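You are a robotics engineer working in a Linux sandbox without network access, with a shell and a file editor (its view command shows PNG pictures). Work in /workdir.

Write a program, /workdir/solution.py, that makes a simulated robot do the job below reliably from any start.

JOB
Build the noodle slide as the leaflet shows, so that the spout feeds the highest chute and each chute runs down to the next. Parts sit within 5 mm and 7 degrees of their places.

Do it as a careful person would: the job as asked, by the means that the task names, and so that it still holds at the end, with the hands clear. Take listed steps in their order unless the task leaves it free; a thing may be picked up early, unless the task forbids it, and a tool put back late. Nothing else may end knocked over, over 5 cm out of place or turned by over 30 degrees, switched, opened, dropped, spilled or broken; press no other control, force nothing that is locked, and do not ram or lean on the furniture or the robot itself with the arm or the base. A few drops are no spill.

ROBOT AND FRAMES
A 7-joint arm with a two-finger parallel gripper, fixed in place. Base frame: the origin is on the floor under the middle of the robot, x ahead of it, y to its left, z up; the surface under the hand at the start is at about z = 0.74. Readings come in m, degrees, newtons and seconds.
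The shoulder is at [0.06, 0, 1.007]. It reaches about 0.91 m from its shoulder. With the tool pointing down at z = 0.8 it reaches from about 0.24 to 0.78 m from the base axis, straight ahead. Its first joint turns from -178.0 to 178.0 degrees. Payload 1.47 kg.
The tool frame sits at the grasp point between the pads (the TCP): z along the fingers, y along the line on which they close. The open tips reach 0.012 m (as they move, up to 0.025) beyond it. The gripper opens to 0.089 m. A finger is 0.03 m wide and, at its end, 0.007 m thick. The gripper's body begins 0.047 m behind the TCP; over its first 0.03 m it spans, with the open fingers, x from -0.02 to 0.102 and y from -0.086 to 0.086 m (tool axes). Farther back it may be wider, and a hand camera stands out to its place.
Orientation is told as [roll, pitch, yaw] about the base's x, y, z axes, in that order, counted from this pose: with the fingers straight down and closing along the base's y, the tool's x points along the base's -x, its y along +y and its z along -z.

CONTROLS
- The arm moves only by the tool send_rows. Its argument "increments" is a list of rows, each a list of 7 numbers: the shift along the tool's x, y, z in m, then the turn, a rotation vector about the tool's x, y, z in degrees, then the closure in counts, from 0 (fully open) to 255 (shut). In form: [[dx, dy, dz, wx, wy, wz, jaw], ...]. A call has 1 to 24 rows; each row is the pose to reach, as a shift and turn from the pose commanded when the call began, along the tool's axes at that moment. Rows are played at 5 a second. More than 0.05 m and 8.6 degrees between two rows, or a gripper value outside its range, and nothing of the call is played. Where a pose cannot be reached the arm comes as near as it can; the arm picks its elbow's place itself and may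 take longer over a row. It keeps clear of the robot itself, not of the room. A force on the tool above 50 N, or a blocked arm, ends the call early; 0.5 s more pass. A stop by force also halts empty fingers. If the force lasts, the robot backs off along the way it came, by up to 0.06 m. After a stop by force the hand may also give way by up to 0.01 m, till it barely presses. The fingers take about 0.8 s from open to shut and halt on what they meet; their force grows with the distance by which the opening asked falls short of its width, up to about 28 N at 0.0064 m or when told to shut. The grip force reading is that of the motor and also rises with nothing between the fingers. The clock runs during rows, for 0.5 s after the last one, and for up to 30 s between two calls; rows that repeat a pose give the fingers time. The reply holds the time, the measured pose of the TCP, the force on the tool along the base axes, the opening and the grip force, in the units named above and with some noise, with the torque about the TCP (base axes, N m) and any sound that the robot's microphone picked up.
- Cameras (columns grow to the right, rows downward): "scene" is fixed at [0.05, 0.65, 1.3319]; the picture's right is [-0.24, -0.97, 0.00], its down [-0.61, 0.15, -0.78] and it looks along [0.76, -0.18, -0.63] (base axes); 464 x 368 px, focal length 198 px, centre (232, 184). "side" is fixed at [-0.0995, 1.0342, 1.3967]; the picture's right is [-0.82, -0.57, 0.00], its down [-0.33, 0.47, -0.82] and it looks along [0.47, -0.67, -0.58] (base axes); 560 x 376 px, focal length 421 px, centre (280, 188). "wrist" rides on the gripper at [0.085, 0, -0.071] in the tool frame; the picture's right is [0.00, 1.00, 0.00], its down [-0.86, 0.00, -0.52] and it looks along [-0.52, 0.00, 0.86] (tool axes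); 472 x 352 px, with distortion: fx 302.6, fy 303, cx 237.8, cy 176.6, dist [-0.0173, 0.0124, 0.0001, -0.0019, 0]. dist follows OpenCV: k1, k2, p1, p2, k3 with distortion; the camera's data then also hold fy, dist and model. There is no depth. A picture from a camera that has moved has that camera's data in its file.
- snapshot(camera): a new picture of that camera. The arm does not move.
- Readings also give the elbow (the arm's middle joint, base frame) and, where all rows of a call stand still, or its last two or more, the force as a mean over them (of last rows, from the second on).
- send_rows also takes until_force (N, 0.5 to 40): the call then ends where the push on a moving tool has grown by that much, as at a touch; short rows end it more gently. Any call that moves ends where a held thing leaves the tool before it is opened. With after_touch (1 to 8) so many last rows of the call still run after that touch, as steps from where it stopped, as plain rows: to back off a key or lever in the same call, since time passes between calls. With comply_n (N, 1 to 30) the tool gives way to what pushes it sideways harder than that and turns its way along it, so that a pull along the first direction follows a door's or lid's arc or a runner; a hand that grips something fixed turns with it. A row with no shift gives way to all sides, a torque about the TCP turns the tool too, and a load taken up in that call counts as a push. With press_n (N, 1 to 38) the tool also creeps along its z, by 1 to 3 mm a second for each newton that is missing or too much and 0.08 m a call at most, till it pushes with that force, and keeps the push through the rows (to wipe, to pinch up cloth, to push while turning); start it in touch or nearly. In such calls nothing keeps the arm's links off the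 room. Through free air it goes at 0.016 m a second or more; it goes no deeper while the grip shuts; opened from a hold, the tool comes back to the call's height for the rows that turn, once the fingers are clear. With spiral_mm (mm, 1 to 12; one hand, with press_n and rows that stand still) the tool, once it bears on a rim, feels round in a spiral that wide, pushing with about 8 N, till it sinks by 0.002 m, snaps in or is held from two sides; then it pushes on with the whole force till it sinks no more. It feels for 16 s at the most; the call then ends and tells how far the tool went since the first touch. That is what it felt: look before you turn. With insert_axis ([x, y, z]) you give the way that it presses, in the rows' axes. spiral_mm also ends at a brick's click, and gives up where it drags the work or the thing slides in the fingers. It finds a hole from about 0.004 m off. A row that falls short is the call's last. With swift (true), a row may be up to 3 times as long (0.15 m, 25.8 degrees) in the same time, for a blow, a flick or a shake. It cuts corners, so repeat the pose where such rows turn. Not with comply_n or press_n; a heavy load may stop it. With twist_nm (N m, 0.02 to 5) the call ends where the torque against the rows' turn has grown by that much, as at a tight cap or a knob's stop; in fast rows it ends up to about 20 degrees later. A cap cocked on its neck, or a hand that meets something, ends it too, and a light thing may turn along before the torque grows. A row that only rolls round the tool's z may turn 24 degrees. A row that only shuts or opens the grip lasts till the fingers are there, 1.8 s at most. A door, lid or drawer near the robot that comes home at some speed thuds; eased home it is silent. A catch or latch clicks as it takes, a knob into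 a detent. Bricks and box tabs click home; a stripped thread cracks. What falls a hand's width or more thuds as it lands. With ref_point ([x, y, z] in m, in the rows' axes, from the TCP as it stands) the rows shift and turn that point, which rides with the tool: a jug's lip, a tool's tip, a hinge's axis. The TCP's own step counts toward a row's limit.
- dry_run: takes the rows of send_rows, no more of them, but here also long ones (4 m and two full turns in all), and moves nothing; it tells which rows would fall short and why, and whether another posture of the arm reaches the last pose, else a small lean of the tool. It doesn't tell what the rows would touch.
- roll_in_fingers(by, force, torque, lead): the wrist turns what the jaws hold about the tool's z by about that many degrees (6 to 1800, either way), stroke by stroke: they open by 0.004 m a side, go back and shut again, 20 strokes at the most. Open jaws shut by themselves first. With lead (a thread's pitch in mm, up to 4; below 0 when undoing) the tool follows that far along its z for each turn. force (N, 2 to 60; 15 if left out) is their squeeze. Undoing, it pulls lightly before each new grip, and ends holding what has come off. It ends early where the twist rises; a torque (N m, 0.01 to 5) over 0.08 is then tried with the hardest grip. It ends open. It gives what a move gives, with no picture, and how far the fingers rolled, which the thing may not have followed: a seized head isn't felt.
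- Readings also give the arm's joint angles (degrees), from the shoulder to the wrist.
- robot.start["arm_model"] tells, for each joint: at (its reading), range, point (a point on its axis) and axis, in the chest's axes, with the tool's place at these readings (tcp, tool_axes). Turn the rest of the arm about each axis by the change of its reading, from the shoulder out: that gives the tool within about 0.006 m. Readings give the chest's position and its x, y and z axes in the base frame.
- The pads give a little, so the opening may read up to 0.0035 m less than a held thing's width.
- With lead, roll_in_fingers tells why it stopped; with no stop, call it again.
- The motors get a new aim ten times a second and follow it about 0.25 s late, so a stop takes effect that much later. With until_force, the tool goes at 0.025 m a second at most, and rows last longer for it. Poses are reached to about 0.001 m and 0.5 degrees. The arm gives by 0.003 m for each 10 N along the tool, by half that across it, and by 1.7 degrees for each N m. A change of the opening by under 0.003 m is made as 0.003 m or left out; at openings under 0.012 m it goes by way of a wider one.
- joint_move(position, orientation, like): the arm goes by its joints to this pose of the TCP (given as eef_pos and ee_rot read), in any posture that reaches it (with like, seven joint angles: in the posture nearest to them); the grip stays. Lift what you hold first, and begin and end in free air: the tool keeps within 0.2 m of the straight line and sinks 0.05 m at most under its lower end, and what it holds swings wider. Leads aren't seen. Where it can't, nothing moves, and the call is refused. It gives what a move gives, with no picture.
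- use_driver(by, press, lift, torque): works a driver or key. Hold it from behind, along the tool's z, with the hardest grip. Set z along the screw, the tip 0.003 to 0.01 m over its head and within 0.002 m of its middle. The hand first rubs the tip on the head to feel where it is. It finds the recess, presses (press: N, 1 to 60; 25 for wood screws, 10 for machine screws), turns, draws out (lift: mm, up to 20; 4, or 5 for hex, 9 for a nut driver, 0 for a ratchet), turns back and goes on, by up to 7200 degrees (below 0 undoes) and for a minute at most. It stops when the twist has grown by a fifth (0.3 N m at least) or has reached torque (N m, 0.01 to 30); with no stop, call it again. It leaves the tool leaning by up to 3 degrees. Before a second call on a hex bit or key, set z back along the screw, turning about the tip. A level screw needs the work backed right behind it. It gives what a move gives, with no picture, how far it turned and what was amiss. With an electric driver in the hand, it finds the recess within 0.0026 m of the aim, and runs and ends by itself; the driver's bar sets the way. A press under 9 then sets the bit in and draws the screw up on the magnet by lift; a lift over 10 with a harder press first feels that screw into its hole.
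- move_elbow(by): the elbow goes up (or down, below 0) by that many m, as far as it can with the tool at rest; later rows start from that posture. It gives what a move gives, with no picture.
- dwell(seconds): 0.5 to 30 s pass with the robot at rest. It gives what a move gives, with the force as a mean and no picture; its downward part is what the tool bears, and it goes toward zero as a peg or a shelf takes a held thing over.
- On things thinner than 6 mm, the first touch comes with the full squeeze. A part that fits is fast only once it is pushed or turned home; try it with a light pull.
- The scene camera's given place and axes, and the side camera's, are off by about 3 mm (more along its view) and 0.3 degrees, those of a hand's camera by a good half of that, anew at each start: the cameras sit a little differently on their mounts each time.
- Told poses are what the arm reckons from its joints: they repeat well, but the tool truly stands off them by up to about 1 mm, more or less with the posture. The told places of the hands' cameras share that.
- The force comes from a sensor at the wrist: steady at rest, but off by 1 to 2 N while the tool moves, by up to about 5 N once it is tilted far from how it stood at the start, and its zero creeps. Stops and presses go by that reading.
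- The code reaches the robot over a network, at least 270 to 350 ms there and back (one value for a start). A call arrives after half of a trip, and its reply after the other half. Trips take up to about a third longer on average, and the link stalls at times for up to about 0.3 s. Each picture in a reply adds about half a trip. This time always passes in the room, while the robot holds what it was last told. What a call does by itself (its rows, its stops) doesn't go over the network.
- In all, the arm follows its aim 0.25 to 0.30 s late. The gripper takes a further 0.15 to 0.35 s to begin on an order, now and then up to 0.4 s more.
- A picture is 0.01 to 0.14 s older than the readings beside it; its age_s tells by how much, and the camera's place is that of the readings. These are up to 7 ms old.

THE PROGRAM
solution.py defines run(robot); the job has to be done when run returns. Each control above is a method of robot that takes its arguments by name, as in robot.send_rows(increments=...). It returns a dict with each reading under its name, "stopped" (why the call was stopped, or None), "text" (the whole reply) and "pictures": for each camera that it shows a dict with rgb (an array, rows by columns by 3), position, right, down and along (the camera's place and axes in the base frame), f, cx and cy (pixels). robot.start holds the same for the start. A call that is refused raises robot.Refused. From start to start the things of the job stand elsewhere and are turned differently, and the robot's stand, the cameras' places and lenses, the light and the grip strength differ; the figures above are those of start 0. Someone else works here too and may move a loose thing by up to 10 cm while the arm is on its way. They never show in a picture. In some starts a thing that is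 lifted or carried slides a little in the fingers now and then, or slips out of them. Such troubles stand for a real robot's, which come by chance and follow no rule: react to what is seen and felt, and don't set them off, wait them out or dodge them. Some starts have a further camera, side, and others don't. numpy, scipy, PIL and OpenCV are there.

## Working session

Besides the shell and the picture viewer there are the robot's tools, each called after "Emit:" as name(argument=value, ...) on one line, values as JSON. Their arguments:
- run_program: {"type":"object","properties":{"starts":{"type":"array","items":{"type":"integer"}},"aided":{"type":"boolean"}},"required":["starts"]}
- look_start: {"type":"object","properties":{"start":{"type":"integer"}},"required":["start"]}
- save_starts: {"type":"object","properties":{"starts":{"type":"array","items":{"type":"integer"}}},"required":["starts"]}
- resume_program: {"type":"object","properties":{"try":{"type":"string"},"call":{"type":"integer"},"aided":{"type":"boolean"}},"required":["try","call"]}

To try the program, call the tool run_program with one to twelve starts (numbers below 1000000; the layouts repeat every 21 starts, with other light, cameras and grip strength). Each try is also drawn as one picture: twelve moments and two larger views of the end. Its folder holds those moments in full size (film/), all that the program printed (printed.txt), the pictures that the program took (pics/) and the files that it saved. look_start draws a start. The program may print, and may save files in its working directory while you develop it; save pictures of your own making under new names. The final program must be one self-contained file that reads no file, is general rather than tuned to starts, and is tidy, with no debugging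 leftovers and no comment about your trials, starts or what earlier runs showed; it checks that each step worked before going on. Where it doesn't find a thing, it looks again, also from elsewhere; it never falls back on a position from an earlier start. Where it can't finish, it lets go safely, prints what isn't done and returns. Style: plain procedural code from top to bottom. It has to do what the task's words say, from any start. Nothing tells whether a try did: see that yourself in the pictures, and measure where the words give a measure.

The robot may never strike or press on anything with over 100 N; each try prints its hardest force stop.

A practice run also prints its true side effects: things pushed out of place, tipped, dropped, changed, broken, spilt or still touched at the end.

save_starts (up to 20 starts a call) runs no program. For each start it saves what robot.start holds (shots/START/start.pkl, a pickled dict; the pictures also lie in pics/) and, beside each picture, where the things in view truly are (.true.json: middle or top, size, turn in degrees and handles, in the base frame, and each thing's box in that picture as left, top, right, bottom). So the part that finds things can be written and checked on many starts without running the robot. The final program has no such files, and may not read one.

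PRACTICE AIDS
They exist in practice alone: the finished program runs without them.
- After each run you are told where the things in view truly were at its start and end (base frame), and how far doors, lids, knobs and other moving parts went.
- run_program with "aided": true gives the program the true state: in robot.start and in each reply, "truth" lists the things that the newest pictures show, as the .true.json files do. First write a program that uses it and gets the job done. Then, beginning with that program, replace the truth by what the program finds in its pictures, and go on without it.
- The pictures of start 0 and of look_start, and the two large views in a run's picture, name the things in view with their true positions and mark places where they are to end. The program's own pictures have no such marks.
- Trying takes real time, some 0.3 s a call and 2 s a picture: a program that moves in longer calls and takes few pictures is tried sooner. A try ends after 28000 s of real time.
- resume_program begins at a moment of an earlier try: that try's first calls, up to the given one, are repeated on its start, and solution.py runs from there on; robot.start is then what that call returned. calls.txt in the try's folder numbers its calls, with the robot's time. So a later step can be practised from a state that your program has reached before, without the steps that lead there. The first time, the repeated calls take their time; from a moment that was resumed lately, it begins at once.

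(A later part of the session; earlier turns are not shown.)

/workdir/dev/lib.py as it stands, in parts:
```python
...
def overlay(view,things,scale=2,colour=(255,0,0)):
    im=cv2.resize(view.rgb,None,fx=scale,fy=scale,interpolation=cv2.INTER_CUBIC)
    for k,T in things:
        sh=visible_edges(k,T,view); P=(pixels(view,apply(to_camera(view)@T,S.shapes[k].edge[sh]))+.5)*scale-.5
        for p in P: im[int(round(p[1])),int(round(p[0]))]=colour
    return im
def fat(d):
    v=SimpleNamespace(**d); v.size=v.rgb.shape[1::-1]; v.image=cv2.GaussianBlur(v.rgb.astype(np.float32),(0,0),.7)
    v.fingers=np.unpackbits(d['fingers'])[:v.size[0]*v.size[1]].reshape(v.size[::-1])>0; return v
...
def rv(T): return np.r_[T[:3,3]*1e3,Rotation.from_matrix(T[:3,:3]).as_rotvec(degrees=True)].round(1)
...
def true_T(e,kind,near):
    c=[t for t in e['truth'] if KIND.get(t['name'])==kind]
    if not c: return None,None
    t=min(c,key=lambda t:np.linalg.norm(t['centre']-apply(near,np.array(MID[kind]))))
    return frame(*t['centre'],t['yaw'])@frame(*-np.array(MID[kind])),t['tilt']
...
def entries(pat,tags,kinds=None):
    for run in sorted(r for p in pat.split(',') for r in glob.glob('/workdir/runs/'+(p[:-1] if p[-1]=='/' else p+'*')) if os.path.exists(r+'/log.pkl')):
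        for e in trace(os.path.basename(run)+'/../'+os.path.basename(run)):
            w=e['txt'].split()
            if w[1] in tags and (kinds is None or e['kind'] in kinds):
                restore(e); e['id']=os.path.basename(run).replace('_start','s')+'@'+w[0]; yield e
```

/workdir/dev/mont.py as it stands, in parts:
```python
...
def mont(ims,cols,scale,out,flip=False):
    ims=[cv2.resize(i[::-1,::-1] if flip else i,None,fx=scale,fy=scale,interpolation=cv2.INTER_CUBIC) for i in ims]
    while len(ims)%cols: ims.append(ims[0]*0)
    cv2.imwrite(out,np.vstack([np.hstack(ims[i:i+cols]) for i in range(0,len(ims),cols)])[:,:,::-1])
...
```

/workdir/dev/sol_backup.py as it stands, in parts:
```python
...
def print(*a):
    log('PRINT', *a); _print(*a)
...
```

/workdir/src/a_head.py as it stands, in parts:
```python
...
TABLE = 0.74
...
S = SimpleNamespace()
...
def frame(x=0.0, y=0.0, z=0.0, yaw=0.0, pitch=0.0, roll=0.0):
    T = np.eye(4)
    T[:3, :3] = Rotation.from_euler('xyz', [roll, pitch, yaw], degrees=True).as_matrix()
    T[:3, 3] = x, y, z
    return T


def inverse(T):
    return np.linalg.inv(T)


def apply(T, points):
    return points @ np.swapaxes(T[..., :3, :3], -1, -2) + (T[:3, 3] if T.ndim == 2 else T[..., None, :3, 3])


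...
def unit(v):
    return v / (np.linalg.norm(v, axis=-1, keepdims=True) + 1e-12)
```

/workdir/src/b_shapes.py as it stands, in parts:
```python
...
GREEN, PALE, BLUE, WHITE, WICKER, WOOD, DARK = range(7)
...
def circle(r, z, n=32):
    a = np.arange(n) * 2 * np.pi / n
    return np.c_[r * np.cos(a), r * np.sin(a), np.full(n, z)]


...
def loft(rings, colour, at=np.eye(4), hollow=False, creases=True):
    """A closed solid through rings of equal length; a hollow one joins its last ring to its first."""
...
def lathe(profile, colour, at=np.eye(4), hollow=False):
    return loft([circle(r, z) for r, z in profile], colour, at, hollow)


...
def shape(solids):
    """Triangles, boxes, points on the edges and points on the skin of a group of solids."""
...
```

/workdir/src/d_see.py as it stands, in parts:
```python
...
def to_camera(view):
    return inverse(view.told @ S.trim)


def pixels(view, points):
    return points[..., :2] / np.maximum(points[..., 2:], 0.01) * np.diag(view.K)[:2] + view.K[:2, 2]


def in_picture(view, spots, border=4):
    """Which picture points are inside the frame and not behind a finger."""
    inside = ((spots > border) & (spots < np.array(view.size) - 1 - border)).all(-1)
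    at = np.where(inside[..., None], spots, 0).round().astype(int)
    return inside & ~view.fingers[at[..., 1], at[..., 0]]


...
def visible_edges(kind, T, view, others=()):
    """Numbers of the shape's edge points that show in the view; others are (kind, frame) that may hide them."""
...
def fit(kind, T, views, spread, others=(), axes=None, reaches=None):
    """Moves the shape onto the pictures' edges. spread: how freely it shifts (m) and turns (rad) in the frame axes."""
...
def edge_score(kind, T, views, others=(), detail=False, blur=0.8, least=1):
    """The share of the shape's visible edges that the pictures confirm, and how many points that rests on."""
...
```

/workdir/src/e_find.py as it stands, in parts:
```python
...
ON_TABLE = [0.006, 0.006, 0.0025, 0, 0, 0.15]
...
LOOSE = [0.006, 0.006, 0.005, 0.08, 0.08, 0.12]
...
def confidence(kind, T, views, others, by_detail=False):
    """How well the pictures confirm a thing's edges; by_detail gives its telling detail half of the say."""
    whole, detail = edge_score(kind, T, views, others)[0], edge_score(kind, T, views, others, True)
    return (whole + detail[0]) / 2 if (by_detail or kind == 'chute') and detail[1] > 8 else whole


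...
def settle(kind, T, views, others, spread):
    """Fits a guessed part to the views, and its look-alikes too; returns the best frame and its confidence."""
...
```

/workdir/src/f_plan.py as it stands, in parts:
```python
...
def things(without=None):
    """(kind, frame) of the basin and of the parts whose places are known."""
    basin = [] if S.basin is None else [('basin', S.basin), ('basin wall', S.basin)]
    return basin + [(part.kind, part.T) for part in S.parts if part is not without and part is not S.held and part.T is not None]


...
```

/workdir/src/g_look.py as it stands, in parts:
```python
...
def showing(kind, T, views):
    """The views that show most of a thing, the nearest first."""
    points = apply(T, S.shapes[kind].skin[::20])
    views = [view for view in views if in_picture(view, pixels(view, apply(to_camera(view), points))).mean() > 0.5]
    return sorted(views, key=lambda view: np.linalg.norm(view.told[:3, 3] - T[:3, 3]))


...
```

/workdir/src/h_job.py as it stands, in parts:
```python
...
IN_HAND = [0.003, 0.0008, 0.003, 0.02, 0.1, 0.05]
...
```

```bash
cd /workdir && cat src/h_job.py; cat dev/lib.py dev/devlog.py dev/tr.sh dev/build.sh dev/ed.py
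```

```text
# ---------------------------------------------------------------- picking and putting

IN_HAND = [0.003, 0.0008, 0.003, 0.02, 0.1, 0.05]


def pads_frame(T):
    """A frame between the pads with y along the closing line and z as near as can be to the part's axis."""
    axes = tool() @ frame(z=0.012)
    x = unit(np.cross(axes[:3, 1], T[:3, 2]) + 0.01 * axes[:3, 0])
    axes[:3, 0], axes[:3, 2] = x, np.cross(x, axes[:3, 1])
    return axes


def approach(part, step):
    """Takes the open hand to the part and looks closely; plans anew till the plan suits what it sees."""
    for look in range(4):
        plan, before = plan_move(part, step), part.T
        log('==', step.name, 'seat' if plan.seating else 'move', 'price %.1f grip %.1f' % (plan.price, plan.grip.cost))
        set_jaw(min(opening(plan.grip), FULL_OPEN * (1 - S.jaw / 255)))
        if not travel(before @ plan.grip.at @ frame(z=-APPROACH), plan.q_pick[2], world()):
            raise Trouble(f'no way to the {part.kind}')
        set_jaw(opening(plan.grip))
        view = snap()
        refit(part, [view], ON_TABLE if upright(before) else PROPPED)
        log('near', part=part, T=part.T, view=view)
        if part.T is None:
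            S.mirages.append((part.kind, before))
            raise Trouble(f'the {part.kind} is not where it was')
        if part.place is not None:
            return None
        if np.linalg.norm((part.T - before)[:3, 3]) < 0.008 and angle_between(part.T, before) < 7:
            return plan
    raise Trouble(f'the {part.kind} is not seen clearly')


def pick(part, grip):
    """Grips the part, measures how it sits in the fingers and lifts it."""
    goal, others = part.T @ grip.at, things(part)
    line(goal @ frame(z=-0.05))
    if line(goal, 0.01, until_force=6):
        raise Trouble(f'the fingers met something at the {part.kind}')
    set_jaw(0)
    width = S.reading['grip_width']
    if abs(width - grip.width) > 0.005:
        log('width %.1f/%.1f' % (width * 1e3, grip.width * 1e3))
        set_jaw(opening(grip))
        raise Trouble(f'the fingers missed the {part.kind}')
    view, T = snap(), shifted(part.T, tool()[:3, 1] * ((tool() - goal)[:3, 3] @ tool()[:3, 1]))
    axes = pads_frame(T)
    T = fit(part.kind, T, [view], [0.003, 0.0015, 0.001, 0.005, 0.005, 0.12], others, axes)
    seen = fit(part.kind, T, [view], IN_HAND if grip.seats else IN_HAND[:3] + [0.1] * 3, others, axes)
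    part.score = confidence(part.kind, seen, [view], others)
    T = seen if part.score > confidence(part.kind, T, [view], others) + 0.05 else T
    part.in_hand, part.bias, part.width, S.held = inverse(tool()) @ T, inverse(seen) @ T, width, part
    log('held %.2f w %.1f/%.1f' % (part.score, width * 1e3, grip.width * 1e3), 'moved' * (T is seen), part=part, T=T, view=view, bias=part.bias)
    line(shifted(S.aim, [0, 0, LIFT]), 0.006)


def look_in_hand(part, view):
    """Measures anew how the part sits in the fingers; returns how far it has slid (m)."""
    before = tool() @ part.in_hand
    axes, others = pads_frame(before), things()
    guess = before @ inverse(part.bias)
    seen = fit(part.kind, guess, [view], IN_HAND, others, axes, FINE)
    score = confidence(part.kind, seen, [view], others)
    if score < max(0.9 * part.score, SURE):
        slides = [axes @ frame(x / 1000, 0, z / 1000, pitch=pitch) @ inverse(axes) @ guess
                  for x in range(-12, 13, 4) for z in range(-32, 13, 4) for pitch in range(-60, 61, 5)]
        for T in heapq.nlargest(8, slides, lambda T: edge_score(part.kind, T, [view], None, blur=2.5, least=60)[0]):
            T = fit(part.kind, fit(part.kind, T, [view], IN_HAND, others, axes), [view], IN_HAND, others, axes, FINE)
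            found = confidence(part.kind, T, [view], others) - 0.03
            if found > score:
                seen, score = T, found
    after = seen @ part.bias
    part.in_hand = inverse(tool()) @ after
    skin = S.shapes[part.kind].skin
    slid = np.linalg.norm(apply(after, skin) - apply(before, skin), axis=1).max()
    log('hand %.2f slid %.1f' % (score, slid * 1e3), part=part, T=after, view=view)
    return slid


def go_over(part, goals):
    """Carries the held part to just over the easiest of the goals; returns which."""
    cloud = world()
    tools = np.array(goals) @ inverse(part.in_hand)
    q, cost = reach(tools, HOVER, RETREAT)
    cost += abs(q[0, :, 6] - joints()[6]) / 200
    for k in np.flatnonzero(np.isfinite(cost)):
        cost[k] += crowding(q[:, k], part.width + RELEASE, cloud, 0.001)
    for k in np.argsort(cost)[:min(3, np.isfinite(cost).sum())]:
        hovers = np.array([shifted(tools[k], [0, 0, HOVER + more]) for more in (0.016, 0.008, 0)])
        over, ok = solve(hovers, q[1, k], 12)
        if travel(hovers[ok.argmax()], over[ok.argmax()], cloud):
            return k
    raise Trouble(f'no way to put down the {part.kind}')


def gap_under(part, goal):
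    return (tool() @ part.in_hand)[2, 3] - goal[2, 3]


def lower(part, goal, height):
    """Brings the held part to this height over the goal, and from there down till it touches."""
    end = goal @ inverse(part.in_hand)
    line(shifted(end, [0, 0, height + 0.006]), 0.01)
    line(shifted(end, [0, 0, -0.003]), 0.003, until_force=4)
    log('gap %.1f' % (gap_under(part, goal) * 1e3))


def press(part, force, rows, turn=0):
    """Presses the held part downward, giving way sideways, while it turns by some degrees about its axis."""
    up = tool()[2, :3]
    increments = [[0, 0, 0, *(up * turn * min(1, k / 3)).tolist(), S.jaw] for k in range(1, rows + 1)]
    take_reading(S.robot.send_rows(increments=increments, press_n=force, comply_n=1.5, insert_axis=(-up).tolist(),
                                   ref_point=part.in_hand[:3, 3].tolist()))


def ease_in(part, goal, depth):
    """Lets the lead-in of the seat guide the part home under a light push, turning it a little to and fro."""
    lever = np.linalg.norm(((tool() @ part.in_hand) - pads_frame(goal))[:2, 3])
    for turn in (0, 3.5, -7, 10.5, -14):
        press(part, float(np.clip(0.2 / (lever + 0.001), 3, 8)), 14 if turn == 0 else 9, turn)
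        log('press %.1f: %.1f' % (turn, gap_under(part, goal) * 1e3), ((inverse(goal) @ tool() @ part.in_hand)[:2, 3] * 1e3).round(1))
        if gap_under(part, goal) < depth / 2:
            press(part, float(np.clip(0.2 / (lever + 0.001), 3, 8)), 4)
            break
        if gap_under(part, goal) > depth + 0.002:
            break
    press(part, 1, 6)


def let_go(part, T):
    """Opens the fingers, draws them back and looks where the part has ended."""
    part.T, S.held = T, None
    set_jaw(part.width + RELEASE)
    line(S.aim @ frame(z=-RETREAT), 0.008)
    view = snap()
    if not upright(T) and (basin := fit_basin(S.basin, [view])) is not None:
        part.T = basin @ inverse(S.basin) @ T
        set_basin(basin)
    refit(part, [view], ON_TABLE if upright(T) else PROPPED)
    log('put', part=part, T=part.T, view=view)


def seat(part, step):
    """Seats the held part in its place; where it does not go in, looks again and tries a little to the side."""
    depth = {'strainer': 0.007, 'pump': 0.011}.get(part.kind, 0.014)
    asides = [np.zeros(3), *circle(0.0025, 0, 5)[[0, 2, 4, 1, 3]]]
    for attempt in range(10):
        place = step.places[go_over(part, S.basin @ step.places)]
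        view = snap()
        slid = look_in_hand(part, view)
        basin = fit_basin(S.basin, [view])
        if basin is None:
            raise Trouble('the basin is not where it was')
        set_basin(basin)
        if slid > 0.005:
            continue
        goal = S.basin @ place
        lower(part, shifted(goal, asides.pop(0)), depth)
        if 0.003 < gap_under(part, goal) < depth + 0.004:
            ease_in(part, goal, depth)
        look_in_hand(part, snap())
        if gap_under(part, goal) < max(0.004, depth / 2) and tilt_of(tool() @ part.in_hand) < 8:
            return let_go(part, goal)
        line(shifted(tool(), [0, 0, max(0.008, HOVER - gap_under(part, goal))]), 0.006)
        if not asides:
            break
    raise Trouble(f'the {part.kind} does not go in')


def set_down(part, goals):
    """Puts the held part on the table in one of these frames."""
    for attempt in range(3):
        goal = goals[go_over(part, goals)]
        if look_in_hand(part, snap()) < 0.004:
            break
    lower(part, goal, 0.006)
    let_go(part, goal)


def free_hand():
    """Gets rid of a held part gently: on a free spot if there is a way to one, else on whatever lies below."""
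    for rests in ([(0, 0)], RESTS[S.held.kind]) if S.held else ():
        for spot in islice(free_spots(S.held, tool()[:3, 3]), 3):
            try:
                return set_down(S.held, rests_at(S.held, spot, rests))
            except Trouble as trouble:
                print(trouble)
                if not S.held:
                    return
    if S.held:
        part, S.held = S.held, None
        line(shifted(tool(), [0, 0, TABLE + 0.03 - tool()[2, 3]]), 0.015, until_force=5)
        set_jaw(part.width + 0.015)
        part.T = None


# ---------------------------------------------------------------- the job

def done(step):
    return any(part.kind == step.kind and part.place is not None and np.allclose(part.place[:3, 3], step.places[0][:3, 3]) for part in S.parts)


def do_step(step):
    """Moves a part once: into its place, or to where it can be gripped better."""
    loose = [part for part in S.parts if part.kind == step.kind and part.T is not None and part.place is None]
    if not loose:
        raise Trouble(f'no {step.kind} in sight')
    part = min(loose, key=lambda part: np.linalg.norm(part.T[:2, 3] - S.shoulder[:2]))
    S.focus = part.T[:3, 3]
    plan = approach(part, step)
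    if plan:
        pick(part, plan.grip)
        S.focus = None
        seat(part, step) if plan.seating else set_down(part, [plan.goal])
        if part.T is None or (plan.seating and part.place is None):
            raise Trouble(f'the {part.kind} did not stay in its place')


def start_up(robot):
    S.robot, S.reading, S.jaw, S.held, S.focus = robot, robot.start, 0, None, None
    S.arm = {key: np.array(value, float) for key, value in robot.start['arm_model'].items()}
    S.chest = np.array(robot.start['chest position'])
    S.shoulder = S.chest + S.arm['point'][1]
    S.mount, S.trim = inverse(tool()) @ camera_frame(robot.start['pictures']['wrist']), np.eye(4)
    S.aim, S.shapes, S.steps = tool(), kit_shapes(), steps()
    S.grips = {kind: grips(kind) for kind in RESTS}
    S.basin, S.clutter, S.floor, S.mirages = None, np.zeros((1, 3)), TABLE, []
    S.parts = [SimpleNamespace(kind=step.kind, T=None, place=None) for step in S.steps]


def run(robot):
    start_up(robot)
    first_look()
    troubles, unsure, checked = 0, False, False
    for turn in range(60):
        try:
            free_hand()
            if unsure:
                take_stock(tool()[:3, 3] if S.focus is None else S.focus)
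                unsure = False
            step = next((step for step in S.steps if not done(step)), None)
            if step:
                checked = False
                do_step(step)
            elif checked:
                break
            else:
                take_stock(S.basin[:3, 3])
                checked = True
        except Trouble as trouble:
            print(trouble)
            troubles, unsure = troubles + 1, True
            if troubles > 4:
                break
    free_hand()
    rise()
    missing = [step.name for step in S.steps if not done(step)]
    print('not done: ' + ', '.join(missing) if missing else 'the noodle slide is built')
    log('end')
import sys,glob,pickle,time,os
sys.path.insert(0,'/workdir/dev')
from mont import *
for f in sorted(glob.glob('/workdir/src/[a-z]_*.py')):
    exec(compile(open(f).read(),f,'exec'))
np.set_printoptions(suppress=True,precision=4,linewidth=200)
def log(*a): print(*a)
KIND={'short post':'short post','medium post':'medium post','tall post':'tall post','bamboo chute':'chute','noodle strainer':'strainer','water pump':'pump','riser pipe':'riser','spout head':'spout','slide basin':'basin'}
def init(start):
    S.reading=start; S.jaw=0; S.floor=TABLE
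    S.arm={k:np.array(v,float) for k,v in start['arm_model'].items()}; S.chest=np.array(start['chest position']); S.shoulder=S.chest+S.arm['point'][1]
    S.mount=inverse(tool())@camera_frame(start['pictures']['wrist']); S.trim=np.eye(4)
    if not hasattr(S,'shapes'): S.shapes=kit_shapes()
def survey_data(s):
    L=pickle.load(open(glob.glob(f'/workdir/runs/01[123]_start{s}/log.pkl')[0],'rb'))
    init(L[0][1])
    views=[make_view(r['pictures']['wrist'],FULL_OPEN) for n,r in L[1:]]
    for v,(n,r) in zip(views,L[1:]): v.name=n
    truth=[]
    for n,r in L[::-1]:
        tr=r['truth']
        if any(t['name']=='slide basin' for t in tr): break
    for t in tr:
        k=KIND.get(t['name'])
        if k:
            m=t['centre']; T=frame(m[0],m[1],TABLE,yaw=t['yaw'])
            if k=='spout': T=T@frame(-0.018)
            truth.append((k,T))
    return L,views,truth
def render(view,things):
    lab=np.full(view.size[::-1],255,np.uint8); tris=[];cols=[]
    for k,T in things:
        for kk in ([k,'basin wall'] if k=='basin' else [k]):
            t=apply(to_camera(view)@T,S.shapes[kk].triangles); keep=(np.linalg.det(t)<0)&(t[...,2].min(1)>.03)
            tris.append(t[keep]); cols.append(S.shapes[kk].colours[keep]+(100 if kk=='basin wall' else 0))
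    tris=np.vstack(tris); cols=np.concatenate(cols)
    d=np.linalg.norm(tris.mean(1),axis=1)+(cols>=100)*10
    P=(pixels(view,tris)*16).round().astype(np.int32)
    for i in np.argsort(-d): cv2.fillConvexPoly(lab,P[i],int(cols[i]%100),cv2.LINE_8,4)
    return lab
def overlay(view,things,scale=2,colour=(255,0,0)):
    im=cv2.resize(view.rgb,None,fx=scale,fy=scale,interpolation=cv2.INTER_CUBIC)
    for k,T in things:
        sh=visible_edges(k,T,view); P=(pixels(view,apply(to_camera(view)@T,S.shapes[k].edge[sh]))+.5)*scale-.5
        for p in P: im[int(round(p[1])),int(round(p[0]))]=colour
    return im
def fat(d):
    v=SimpleNamespace(**d); v.size=v.rgb.shape[1::-1]; v.image=cv2.GaussianBlur(v.rgb.astype(np.float32),(0,0),.7)
    v.fingers=np.unpackbits(d['fingers'])[:v.size[0]*v.size[1]].reshape(v.size[::-1])>0; return v
def trace(run):
    run=run.split('/')[0]
    start,L=pickle.load(open(sorted(glob.glob(f'/workdir/runs/{run}*/log.pkl'),key=len)[0],'rb')); init(start); S.steps=steps(); return L
def restore(e):
    S.reading=e['reading']; S.basin=e['basin']; S.trim=e['trim']; S.cast=e['cast']; S.area=e['area']; S.held=None
    S.parts=[SimpleNamespace(kind=k,T=T,place=p) for k,T,p in e['parts']]
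    if e['held']:
        S.held=min([p for p in S.parts if p.kind==e['held'][0] and p.place is None and p.T is not None],key=lambda p:0); S.held.in_hand=e['held'][1]
def rv(T): return np.r_[T[:3,3]*1e3,Rotation.from_matrix(T[:3,:3]).as_rotvec(degrees=True)].round(1)
MID={'short post': (0, 0, .032), 'medium post': (0, 0, .0535), 'tall post': (0, 0, .075), 'riser': (0, 0, .083), 'pump': (0, 0, .027), 'strainer': (0, 0, .024), 'spout': (.018, 0, .016), 'chute': (0, 0, .026)}
def true_T(e,kind,near):
    c=[t for t in e['truth'] if KIND.get(t['name'])==kind]
    if not c: return None,None
    t=min(c,key=lambda t:np.linalg.norm(t['centre']-apply(near,np.array(MID[kind]))))
    return frame(*t['centre'],t['yaw'])@frame(*-np.array(MID[kind])),t['tilt']
def errs(kind,T,G):
    per=360 if kind in('chute','spout') else 90
    return ((apply(T,np.array(MID[kind]))-apply(G,np.array(MID[kind])))*1e3).round(1), 0 if kind=='strainer' else round((yaw_of(T)-yaw_of(G)+per/2)%per-per/2)
def entries(pat,tags,kinds=None):
    for run in sorted(r for p in pat.split(',') for r in glob.glob('/workdir/runs/'+(p[:-1] if p[-1]=='/' else p+'*')) if os.path.exists(r+'/log.pkl')):
        for e in trace(os.path.basename(run)+'/../'+os.path.basename(run)):
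            w=e['txt'].split()
            if w[1] in tags and (kinds is None or e['kind'] in kinds):
                restore(e); e['id']=os.path.basename(run).replace('_start','s')+'@'+w[0]; yield e


# ---- dev logging
import pickle, time as _time
LOGS = []
_KIND = {'chute': 'bamboo chute', 'strainer': 'noodle strainer', 'pump': 'water pump', 'riser': 'riser pipe', 'spout': 'spout head'}
_MID = {'short post': (0, 0, .032), 'medium post': (0, 0, .0535), 'tall post': (0, 0, .075), 'riser': (0, 0, .083), 'pump': (0, 0, .027), 'strainer': (0, 0, .024), 'spout': (.018, 0, .016), 'chute': (0, 0, .026)}
def _slim(v): return dict(rgb=v.rgb, told=v.told, K=v.K, width=v.width, fingers=np.packbits(v.fingers))
def log(*a, quiet=False, part=None, T=None, view=None, views=None, **more):
    txt = ' '.join(str(x) for x in a)[:150]
    truth = getattr(S, 'truth', None)
    if part is not None and T is not None and truth:
        m = apply(T, np.array(_MID[part.kind])); c = [t for t in truth if t['name'] == _KIND.get(part.kind, part.kind)]
        if c:
            t = min(c, key=lambda t: np.linalg.norm(t['centre'] - m)); per = 360 if part.kind in ('chute', 'spout') else 90
            txt += ' err %s yaw %.0f tilt %.0f/%d' % (((m - t['centre']) * 1e3).round().astype(int).tolist(), (yaw_of(T) - t['yaw'] + per / 2) % per - per / 2, tilt_of(T), t['tilt'])
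    txt = '%4.0f ' % S.reading['time'] + txt
    LOGS.append(dict(txt=txt, quiet=quiet, kind=part and part.kind, T=T, view=view and _slim(view), views=views and [_slim(v) for v in views], more=more, truth=truth,
                     reading={k: v for k, v in S.reading.items() if k not in ('pictures', 'text', 'truth', 'arm_model')}, basin=S.basin, trim=S.trim, cast=getattr(S, 'cast', None),
                     area=getattr(S, 'area', None), clutter=S.clutter if views else None, held=S.held and (S.held.kind, S.held.in_hand), parts=[(p.kind, p.T, p.place) for p in S.parts]))
    open('trace.txt', 'a').write(txt + '\n')
class _Robot:
    def __init__(s, r): s.r = r; s.start = r.start; s.Refused = r.Refused
    def __getattr__(s, name):
        def f(**k):
            out = getattr(s.r, name)(**k)
            if out.get('truth'): S.truth = out['truth']
            if out.get('stopped') and 'until_force' not in k: open('trace.txt', 'a').write('STOP %s %s\n' % (name, out['stopped']))
            return out
        return f
_run = run
_print = print
def print(*a):
    log('PRINT', *a); _print(*a)
def run(robot):
    t0 = _time.process_time()
    try: _run(_Robot(robot))
    finally:
        pickle.dump((robot.start, LOGS), open('log.pkl', 'wb')); _print('cpu %.0f' % (_time.process_time() - t0))
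#!/bin/bash
# tr.sh run from to : notable events only (ALL=1 for everything)
F=" line\| snug\| basin score 0.[5-9]\| note .* 0.[5-9]. \(seated\|loose\)\| near\| put\| stock\| held 0.[5-9]. w [0-9./]* *err\|hand 0.[5-9]. slid [0-2]\.\| gap -\?[0-2]\."
[ -n "$ALL" ] && F=" line *$"
grep -v "$F" /workdir/runs/$1/trace.txt | awk -v a=${2:-0} -v b=${3:-99999} '($1+0>=a && $1+0<=b) || $1=="STOP"' | sed 's/stopped in row [0-9]*: //; s/; the commanded.*//; s/ tilt 0\/0//; s/, /,/g; s/  */ /g; s/chute on the //; s/price //' | cut -c1-80 | paste -sd'|' | sed 's/| /|/g'
#!/bin/bash
cd /workdir
python - "$1" <<'P'
import glob,sys,re
src='\n\n\n'.join(open(f).read().strip('\n') for f in sorted(glob.glob('src/[a-z]_*.py')))+'\n'
if sys.argv[1]=='final': src=''.join(l for l in src.splitlines(True) if not l.strip().startswith('log('))
else: src+=open('dev/devlog.py').read()
compile(src,'solution.py','exec'); open('solution.py','w').write(src); print(src.count('\n'),'lines')
P
def sub(f,a,b):
    f='/workdir/src/'+f; s=open(f).read(); assert s.count(a)==1,(f,a,s.count(a)); open(f,'w').write(s.replace(a,b))
def between(f,a,b,new):
    f='/workdir/src/'+f; s=open(f).read(); i=s.index(a); j=s.index(b,i) if b else len(s); open(f,'w').write(s[:i]+new+s[j:])
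```

```bash
cd /workdir && ALL=1 dev/tr.sh 019_start22 | cut -c1-5000; echo; cat dev/mont.py
```

```text
 10 basin score 0.81 1138 [ 1.4 -0.5 -0.3] 2.0|47 basin score 0.57 4549 [-0.2 -0.3 2. ] 0.0|47 note spout 0.71 loose err [-2,1,1] yaw -0|47 note chute 0.78 loose err [-2,-1,0] yaw 0|47 note chute 0.77 loose err [-2,0,0] yaw 0|47 note pump 0.70 loose err [-2,0,1] yaw -0|47 note tall post 0.69 loose err [-2,0,1] yaw 1|47 note chute 0.76 loose err [-2,0,0] yaw -0|47 note short post 0.61 loose err [-2,1,1] yaw 1|47 note medium post 0.64 loose err [-2,0,1] yaw -2|47 note strainer 0.68 loose err [-2,1,1] yaw -27|47 note riser 0.64 loose err [-2,1,2] yaw -0|77 survey|77 == strainer seat 2.1 grip 0.0|86 note strainer 0.59 loose err [-2,1,1] yaw -28|86 near err [-2,1,0] yaw -28|92 held 0.60 w 52.5/52.2 moved err [-4,2,0] yaw -27 tilt 3/0|STOP joint_move the held thing left the tool|97 PRINT the part slipped out of the fingers|122 basin score 0.75 4398 [-0.2 -0. -0.3] 0.0|122 note pump 0.71 loose err [-2,-1,0] yaw -0|122 note short post 0.68 loose err [-2,0,0] yaw -1|122 note medium post 0.67 loose err [-2,0,1] yaw 1|122 note tall post 0.71 loose err [-2,-1,0] yaw 3|122 note chute 0.77 loose err [-2,-1,0] yaw 0|122 note chute 0.73 loose err [-3,0,0] yaw -0|122 note chute 0.79 loose err [-2,0,0] yaw -0|122 note riser 0.67 loose err [-2,0,1] yaw 5|122 note spout 0.76 loose err [-2,1,1] yaw 0|122 note strainer 0.63 loose err [-2,0,1] yaw 44 tilt 178/0|122 stock|122 PRINT no way to take the strainer|148 basin score 0.75 4490 [-0.1 0.2 -0.4] -0.0|148 note strainer 0.64 loose err [-1,0,3] yaw 42 tilt 177/0|148 note short post 0.62 loose err [-2,1,0] yaw -1|148 note medium post 0.66 loose err [-2,0,1] yaw 0|148 note tall post 0.68 loose err [-2,0,1] yaw 1|148 note chute 0.75 loose err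 [-2,0,0] yaw -0|148 note chute 0.75 loose err [-3,0,0] yaw -0|148 note chute 0.74 loose err [-2,0,0] yaw -0|148 note riser 0.66 loose err [-2,1,2] yaw 6|148 note spout 0.77 loose err [-2,1,1] yaw -0|148 stock|148 PRINT no way to take the strainer|176 basin score 0.75 4306 [-0.1 -0.1 -0.2] 0.0|176 note strainer 0.62 loose err [-1,0,2] yaw 41 tilt 177/0|176 note pump 0.71 loose err [-2,-1,0] yaw -1|176 note short post 0.65 loose err [-2,1,1] yaw -2|176 note medium post 0.65 loose err [-2,0,1] yaw 0|176 note tall post 0.69 loose err [-2,-1,0] yaw -1|176 note chute 0.73 loose err [-2,-1,0] yaw 0|176 note chute 0.73 loose err [-3,0,0] yaw -0|176 note chute 0.74 loose err [-2,0,0] yaw -0|176 note riser 0.67 loose err [-2,0,0] yaw 1|176 note spout 0.76 loose err [-2,1,1] yaw -0|176 stock|176 PRINT no way to take the strainer|202 basin score 0.74 4487 [ 0. 0. -0.4] 0.0|202 note strainer 0.62 loose err [-3,1,5] yaw 39 tilt 177/0|202 note short post 0.61 loose err [-2,1,0] yaw -3|202 note medium post 0.65 loose err [-2,0,1] yaw 1|202 note tall post 0.66 loose err [-2,0,1] yaw 1|202 note chute 0.74 loose err [-2,-1,0] yaw -0|202 note chute 0.75 loose err [-3,0,1] yaw -0|202 note chute 0.74 loose err [-2,0,0] yaw -0|202 note riser 0.68 loose err [-2,1,1] yaw -1|202 note spout 0.76 loose err [-2,1,1] yaw -0|202 stock|202 PRINT no way to take the strainer|202 PRINT not done: strainer,pump,short post,medium post,tall post,short post,c|202 end

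import cv2,numpy as np,pickle,sys
def mont(ims,cols,scale,out,flip=False):
    ims=[cv2.resize(i[::-1,::-1] if flip else i,None,fx=scale,fy=scale,interpolation=cv2.INTER_CUBIC) for i in ims]
    while len(ims)%cols: ims.append(ims[0]*0)
    cv2.imwrite(out,np.vstack([np.hstack(ims[i:i+cols]) for i in range(0,len(ims),cols)])[:,:,::-1])
def load(run):
    import glob
    return pickle.load(open(glob.glob(f'/workdir/runs/{run}*/log.pkl')[0],'rb'))
```

```bash
cd /workdir/dev && cat > t30.py <<'E'
from lib import *
for e in entries('019_start22/',['stock']):
    views=[fat(v) for v in e['views']]
    p=[p for p in S.parts if p.kind=='strainer'][0]
    vs=showing('strainer',p.T,views)[:5]
    ims=[]
    for v in vs:
        c=pixels(v,apply(to_camera(v)@p.T,np.array([0,0,.024]))).astype(int)
        im=np.pad(v.rgb,[(50,50),(50,50),(0,0)]); ims.append(im[c[1]:c[1]+100,c[0]:c[0]+100])
    mont(ims,5,3,'/workdir/v/a.png')
    U=frame(*p.T[:2,3],TABLE)
    print(confidence('strainer',p.T,vs,things(p)), settle('strainer',U,vs,things(p),ON_TABLE)[1],settle('strainer',U,vs,things(p),LOOSE))
    print([t for t in e['truth'] if 'strainer' in t['name']])
    break
E
python t30.py
```

```text
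0.6306481615748205 0.6736921048687953 (array([[ 0.9999, -0.0096,  0.0059,  0.3408],
       [ 0.0096,  0.9999, -0.0071,  0.3475],
       [-0.0058,  0.0072,  1.    ,  0.7409],
       [ 0.    ,  0.    ,  0.    ,  1.    ]]), np.float64(0.6747888311009478))
[{'name': 'noodle strainer', 'centre': [0.343, 0.347, 0.764], 'size': [0.052, 0.052, 0.048], 'yaw': 136.0, 'tilt': 0, 'foot_top_z': [0.74, 0.788]}]
```

View /workdir/v/a.png

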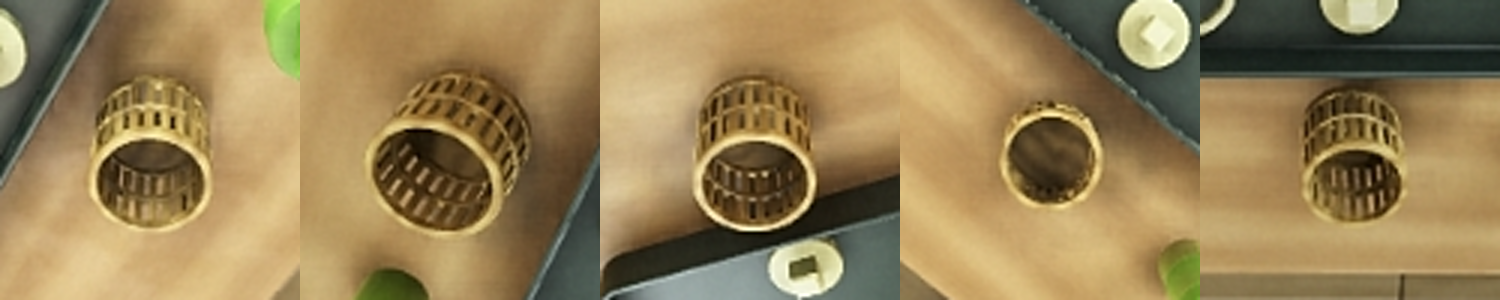

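```bash
cd /workdir/dev && cat > t31.py <<'E'
from lib import *
ims=[]
for e in entries('019_start24/,019_start27/',['held','hand'],['strainer']):
    v=fat(e['view']); G,tilt=true_T(e,'strainer',e['T'])
    print(e['id'],e['txt'])
    if len(ims)<8:
        ims.append(overlay(v,[('strainer',e['T'])],2)[200:704,220:720])
mont(ims,4,0.8,'/workdir/v/a.png')
E
python t31.py
```

```text
019s24@98   98 held 0.57 w 50.8/52.3 moved err [-3, 1, 0] yaw 25 tilt 3/0
019s24@105  105 hand 0.45 slid 26.3 err [0, 1, -2] yaw 27 tilt 17/3
019s24@113  113 hand 0.46 slid 2.6 err [0, 1, -3] yaw 27 tilt 2/15
019s24@122  122 hand 0.51 slid 25.6 err [6, -1, -24] yaw 26 tilt 7/13
019s27@98   98 held 0.60 w 50.4/52.3 moved err [-1, 1, 1] yaw -25 tilt 3/0
019s27@107  107 hand 0.58 slid 2.6 err [-3, -2, 1] yaw -25 tilt 0/3
019s27@118  118 hand 0.64 slid 0.8 err [-2, -2, 0] yaw -25 tilt 1/1
```

View /workdir/v/a.png

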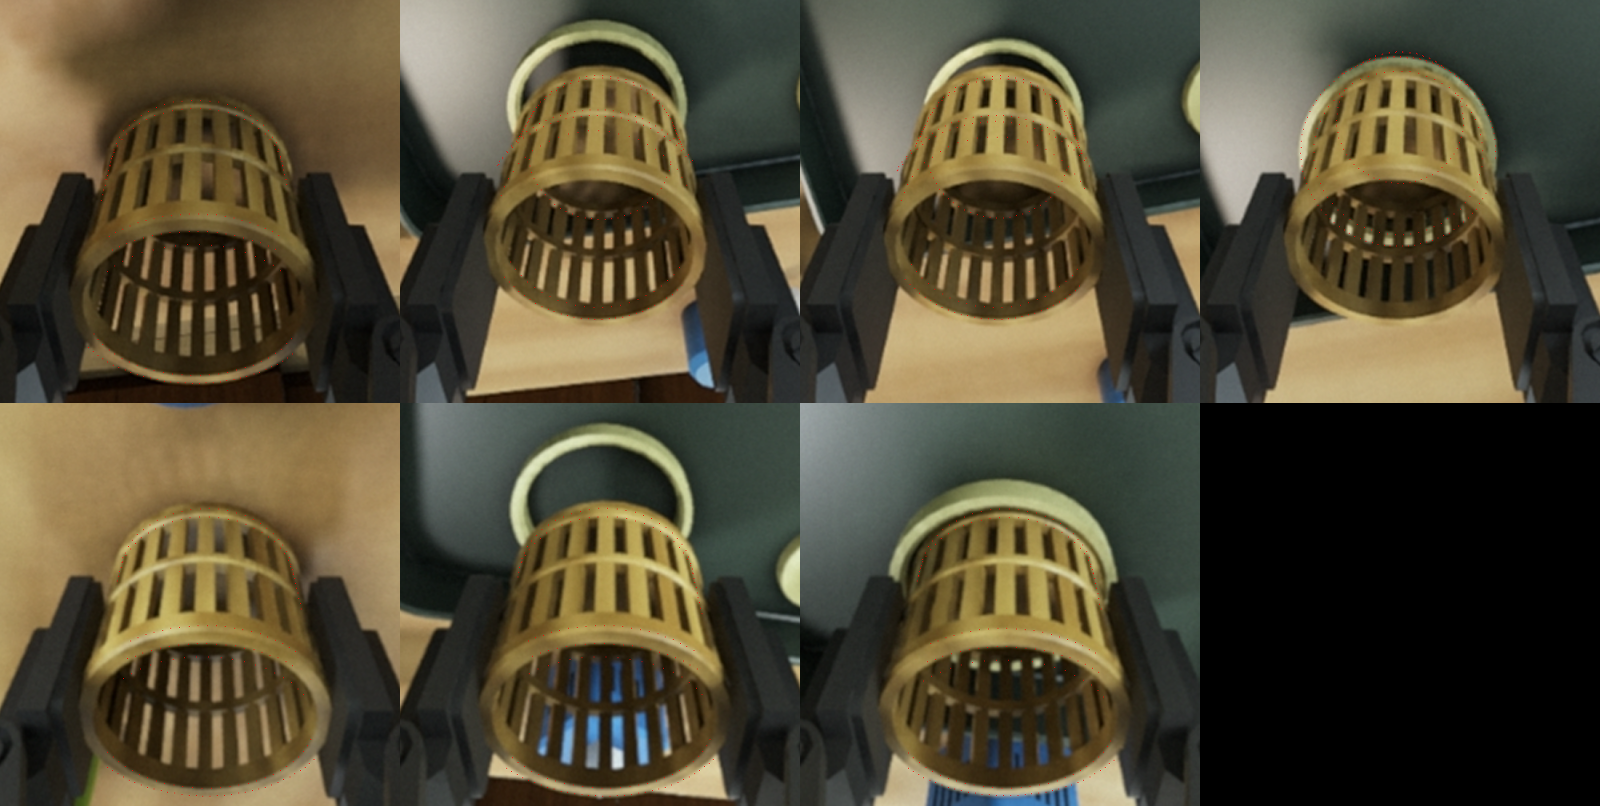

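```bash
cd /workdir/dev && cat > t31.py <<'E'
from lib import *
ims=[]
for e in entries('019_start27/',['near','held'],['strainer']):
    v=fat(e['view'])
    if 'near' in e['txt']: T=e['T']
    c=pixels(v,apply(to_camera(v)@T,np.array([0,0,.024]))).astype(int); r=55 if 'near' in e['txt'] else 95
    k=int(760/2/r)
    im=cv2.resize(v.rgb,None,fx=k,fy=k,interpolation=cv2.INTER_CUBIC)
    sh=visible_edges('strainer',T,v); P=(pixels(v,apply(to_camera(v)@T,S.shapes['strainer'].edge[sh]))+.5)*k-.5
    for p in P: cv2.circle(im,(int(round(p[0])),int(round(p[1]))),1,(255,0,0),-1)
    im=np.pad(im,[(400,400),(400,400),(0,0)]); ims.append(im[c[1]*k+20:c[1]*k+780,c[0]*k+20:c[0]*k+780])
mont(ims,2,1,'/workdir/v/a.png')
E
python t31.py; cat fitdims.py | head -60
```

```text
import sys,json; sys.path.insert(0,'/workdir/dev')
from mont import *; from dims import *
L=dict(load('004')+load('007')); V={n:view(r['pictures']['wrist']) for n,r in L.items()}
for n,v in V.items():
    v['dark']=cv2.dilate(((v['img'].max(2)<100)&(np.arange(352)[:,None]>228)&(abs(np.arange(472)-238)>100)).astype(np.uint8),np.ones((7,7)))
c=np.cos(np.radians(-39));s=np.sin(np.radians(-39))
O=[('short',.643,.02,-109,['short_60','tall_60','tall_side']),('medium',.457,.05,-83,['med_60','tall_side','tall_top']),('tall',.523,.092,153,['tall_top','tall_60','tall_side','med_60']),
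('riser',.283,.264,-80,['riser_top','riser_60','riser_side']),('pump',.335,.046,-173,['pump_top','pump_60','str_top','short_60'][:3]),('strainer',.341,.124,47,['str_top','pump_top','pump_60','riser_60']),
('spout',.333-.018*c,.528-.018*s,-39,['spout_top','chute2_top']),('chute',.468,.588,-89,['chute_top','chute_side','chute_end']),('chute',.291,.388,-64,['chute2_top','riser_top','riser_60']),('basin',.495,.325,-90,['basin','basin2','b3','b4','riser_60'])]
O[6][4].append('spout_side')
keys=list(D); vn=sorted({n for o in O for n in o[4]})
x0=np.r_[[D[k] for k in keys],np.zeros(3*len(O)),np.zeros(8),np.zeros(3*len(vn))]
sig=np.r_[[.1 if k in ('pc','pd','uc','ud','bw','qri','nh','nr','st') else 2. for k in keys],np.tile([.3,.3,.3],len(O)),[2,2,2,.3,.3,.3,1,1],np.full(3*len(vn),.3)]
base={k:make(s) for k,s in models(D).items()}
cache={}
def geo(x):
    key=x[:len(keys)].tobytes()
    if key not in cache:
        S=models(dict(zip(keys,x))); cache.clear(); cache[key]={k:make(s,base[k]['counts']) for k,s in S.items()}
    return cache[key]
def Ms(x):
    a=len(keys);b=a+3*len(O); C=pose(*x[b:b+3]/1000,*x[b+3:b+6]); out=[]
    for j,o in enumerate(O):
        e=x[a+3*j:a+3*j+3]; T=pose(o[1]+e[0]/1000,o[2]+e[1]/1000,.74,o[3]+e[2])
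        for n in o[4]:
            k=b+8+3*vn.index(n); out.append((o[0],n,np.linalg.inv(pose(*x[k:k+3]/1000)@V[n]['T']@C)@T))
    return out
x=x0.copy(); b=len(keys)+3*len(O)
for it,reach in enumerate([6,4,3,2.5,2,2,1.5,1.5,1.5,1.5]):
    G=geo(x); obs=[]
    for k,n,M in Ms(x):
        i,u,nn,w=search(G[k],V[n],M,reach); w=w*(1-V[n]['dark'][u[:,1].astype(int).clip(0,351),u[:,0].astype(int).clip(0,471)]); obs.append((i,u,nn,w))
    def res(x):
        G=geo(x); return np.concatenate([((pix(V[n],apply(M,G[k]['P'][i]))+x[b+6:b+8]*0-u)*nn).sum(1) for (k,n,M),(i,u,nn,w) in zip(Ms(x),obs)])
    r=res(x); w=np.concatenate([o[3] for o in obs]); J=np.array([(res(x+.05*e)-r)/.05 for e in np.eye(len(x))[::-1]][::-1]).T
    dx=np.zeros(len(x))
    for _ in range(8):
        ww=w/(1+((r+J@dx)/(reach*.3))**2)*.3
        sg=np.where((np.arange(len(x))<len(keys))&(it<3),.003,sig); dx=np.linalg.solve(J.T@(J*ww[:,None])+np.diag(1/sg**2),-J.T@(ww*r)-(x-x0)/sg**2)
    x+=dx; print(it,np.median(abs(r[w>.3])))
print({k:round(float(v),1) for k,v in zip(keys,x)}); print(np.round(x[len(keys):b].reshape(-1,3),1).tolist()); print(np.round(x[b:b+8],2)); print(np.round(x[b+8:].reshape(-1,3).std(0),2))
G=geo(x); ims={}
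for k,n,M in Ms(x): ims.setdefault(k,[]).append(overlay([(G[k],M)],V[n],2 if k in('basin','chute') else 3))
pickle.dump(ims,open('/workdir/v/ims.pkl','wb'))
sheet([i for k in ['short','tall','riser','pump','strainer','spout'] for i in ims[k][:2]],'/workdir/v/a.png')
sheet(ims['chute'][:3]+ims['basin'][2:4],'/workdir/v/b.png')
```

View /workdir/v/a.png

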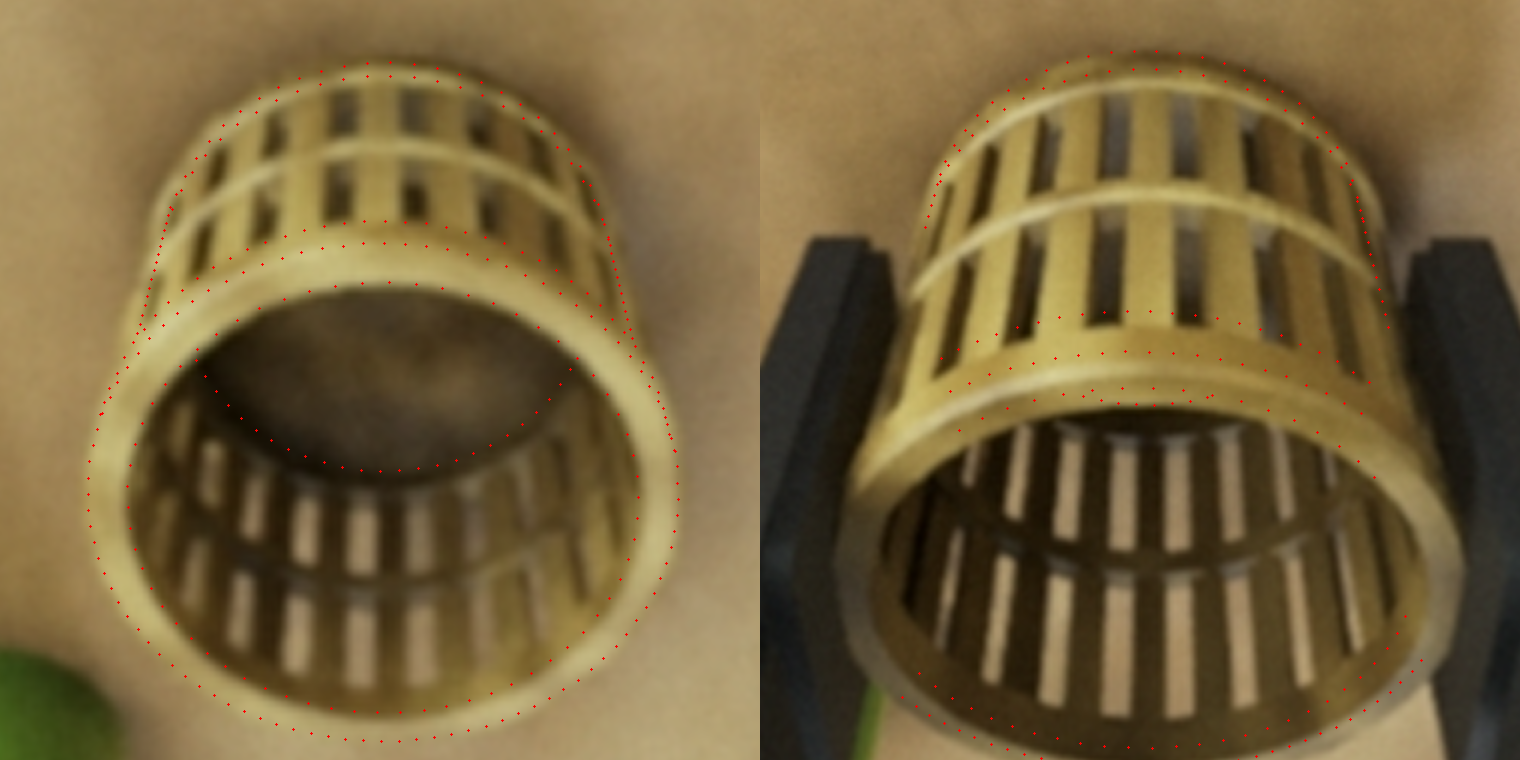

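```bash
cd /workdir/dev && cat > t32.py <<'E'
from lib import *
D=[]
for e in entries('017_,018_,019_',['near','held'],['strainer']):
    v=fat(e['view']); 
    if e['T'] is None: continue
    if 'near' in e['txt']: T=e['T']
    v.told=v.told@S.trim
    D.append([v,frame(*T[:2,3],TABLE),'held' in e['txt']])
S.trim=np.eye(4)
print(len(D))
def arc(r,z,m,a0,a1): return [(r+m*np.cos(a),z+m*np.sin(a)) for a in np.radians(np.arange(a0,a1+1,30))]
def mk(p):
    ro,ri,fl,zb,rb,zm,rm,band,rt,zt,mt,sl=p
    return shape([lathe([(ri,fl),(ro,fl),(ro,band),(ro+.01,zt),(ri,zt)],WICKER,hollow=True),lathe([(ro,0),(ro,fl)],WICKER),
                  lathe(arc(rt,zt,mt,-90,240),WICKER,hollow=True),
                  lathe([(ro-.5,zb-sl),(rb,zb-sl),(rb,zb+sl),(ro-.5,zb+sl)],WICKER,hollow=True),lathe([(ro-.5,zm-sl),(rm,zm-sl),(rm,zm+sl),(ro-.5,zm+sl)],WICKER,hollow=True)])
# profile of evidence: for circles (r,z) mean edge strength on the near side / far side / flanks
def ring_score(r,z,a0,a1,held):
    out=[]
    for v,T,h in D:
        if h!=held: continue
        M=to_camera(v)@T; eye=inverse(M)[:3,3]; a=np.arctan2(eye[1],eye[0])+np.radians(np.r_[np.linspace(a0,a1,12),-np.linspace(a0,a1,12)])
        P=lambda a:pixels(v,apply(M,np.c_[r*np.cos(a),r*np.sin(a),0*a+z]/1000))
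        p=P(a); n=unit(P(a+.01)-p)[:,::-1]*[1,-1]; ok=in_picture(v,p)
        g=lambda p:cv2.remap(v.image,p[None].astype(np.float32),None,cv2.INTER_CUBIC)[0]
        out+=list(((g(p+.5*n)-g(p-.5*n)).mean(1))[ok])
    return np.mean(out) if out else 0
for held in (False,True):
  for it in range(1):
    for d in D:
        if d[2]==held: d[1]=fit('strainer',d[1],[d[0]],[.003,.003,0,0,0,0],(),reaches=(3,2,1.5))
  for name,r,a0,a1 in(('near',25.5,0,50),('far',23,130,180)):
    zs=np.arange(-4,54,.25); s=np.array([ring_score(r,z,a0,a1,held) for z in zs]); a=abs(s)
    print(held,name,[(zs[i],round(s[i])) for i in range(1,len(zs)-1) if a[i]>a[i-1] and a[i]>=a[i+1] and a[i]>2])
E
python t32.py 2>&1 | sed 's/np.float64//g'
```

```text
34
False near [((2.75), 14), ((8.0), -12), ((16.5), -4), ((22.0), 15), ((26.5), -11), ((41.0), 8), ((45.0), 8)]
False far [((-0.25), 4), ((2.75), 4), ((7.0), -8), ((12.0), -4), ((23.5), 7), ((26.5), -6), ((30.5), -4), ((42.75), 3), ((47.75), -25), ((51.75), 6)]
True near [((4.75), 11), ((7.25), -9), ((10.75), -3), ((17.0), -4), ((23.0), 9), ((26.5), -10), ((42.5), 6), ((46.25), 3), ((47.75), -5), ((51.0), -12)]
True far [((2.25), 5), ((4.75), 3), ((7.5), -4), ((23.75), 7), ((26.75), -5), ((29.0), -2), ((43.25), 4), ((48.25), -19), ((50.0), 18)]
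```

```bash
cd /workdir/dev && cat > t32.py <<'E'
from lib import *
D=[]
for e in entries('017_,018_,019_',['near','held'],['strainer']):
    v=fat(e['view']); 
    if e['T'] is None: continue
    if 'near' in e['txt']: T=e['T']
    v.told=v.told@S.trim
    D.append([v,frame(*T[:2,3],TABLE),'held' in e['txt']])
S.trim=np.eye(4); D=D[-24:]
def hoop(r,z,m): return loft([circle(r+dr,z+dz) for dr,dz,_ in circle(m,0,8)],WICKER,hollow=True,creases=False)
def mk(p):
    ro,ri,fl,zb,zm,rh,m,rt,zt,mt,z0=p
    return shape([lathe([(ro,z0),(ro,zt),(ri,zt),(ri,fl)],WICKER),hoop(rh,zb,m),hoop(rh,zm,m),hoop(rt,zt,mt)])
def score(): return np.mean([edge_score('strainer',T,[v],blur=.8)[0] for v,T,h in D])
print('old',score())
p=np.array([25,23,3,6,24.5,24.7,1.5,24.4,46,2,0.])
for it in range(3):
    S.shapes['strainer']=mk(p)
    for d in D: d[1]=fit('strainer',d[1],[d[0]],[.003,.003,0,0,0,0],(),reaches=(3,2,1.5))
    best=score(); print(p,best,flush=True)
    for i in range(len(p)-1):
        for s in (.4/(1+it*.5),-.4/(1+it*.5)):
            moved=False
            while True:
                q=p.copy(); q[i]+=s; S.shapes['strainer']=mk(q); c=score()
                if c>best+.0003: p,best,moved=q,c,True
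                else: break
            if moved: break
S.shapes['strainer']=mk(p); print(p,best)
print(np.array([rv(fit('strainer',T,[v],IN_HAND,(),frame(*(T[:3,3]+[0,0,.03])))@inverse(T)@frame(*T[:3,3]))-rv(frame(*T[:3,3])) for v,T,h in D if h]))
E
time python t32.py 2>&1
```

```text
old 0.43616984253870283
[25.  23.   3.   6.  24.5 24.7  1.5 24.4 46.   2.   0. ] 0.4316699773730825
[25.  23.   3.   5.6 23.7 24.7  1.5 24.4 46.4  2.   0. ] 0.45886891929185314
[24.7333 23.      3.      5.0667 23.7    24.7     1.5    24.4    46.4     2.      0.    ] 0.4688410853327401
[24.7333 23.2     2.8     5.0667 23.7    24.7     1.5    24.4    46.4     2.      0.    ] 0.47382230029492156
[[-3.4 -0.3 -1.3 -0.5  7.9  0.3]
 [ 2.4 -0.5  0.7  0.1 -0.5  0. ]
 [ 0.9  0.1  2.9 -1.5  0.2  0. ]
 [-1.2 -0.4 -1.  -0.3 -1.2  0. ]
 [-6.4  0.8  3.   0.7  3.2 -0.1]
 [-1.2 -0.4 -0.8 -0.1 -1.3  0.3]
 [-2.5  1.3  3.2  0.6  1.7 -0.1]
 [-1.8  0.5 -1.1 -0.2 -1.4 -0.2]
 [-0.3  0.1  0.5  0.2 -0.3  0.2]
 [-0.1 -0.3  4.9  0.6  0.2  0.1]
 [-2.   0.5 -1.3 -0.2 -1.2  0.2]
 [-1.5  0.6 -0.9  0.2 -1.4 -0.2]]
real	0m14.356s
user	0m14.823s
sys	0m0.152s
```

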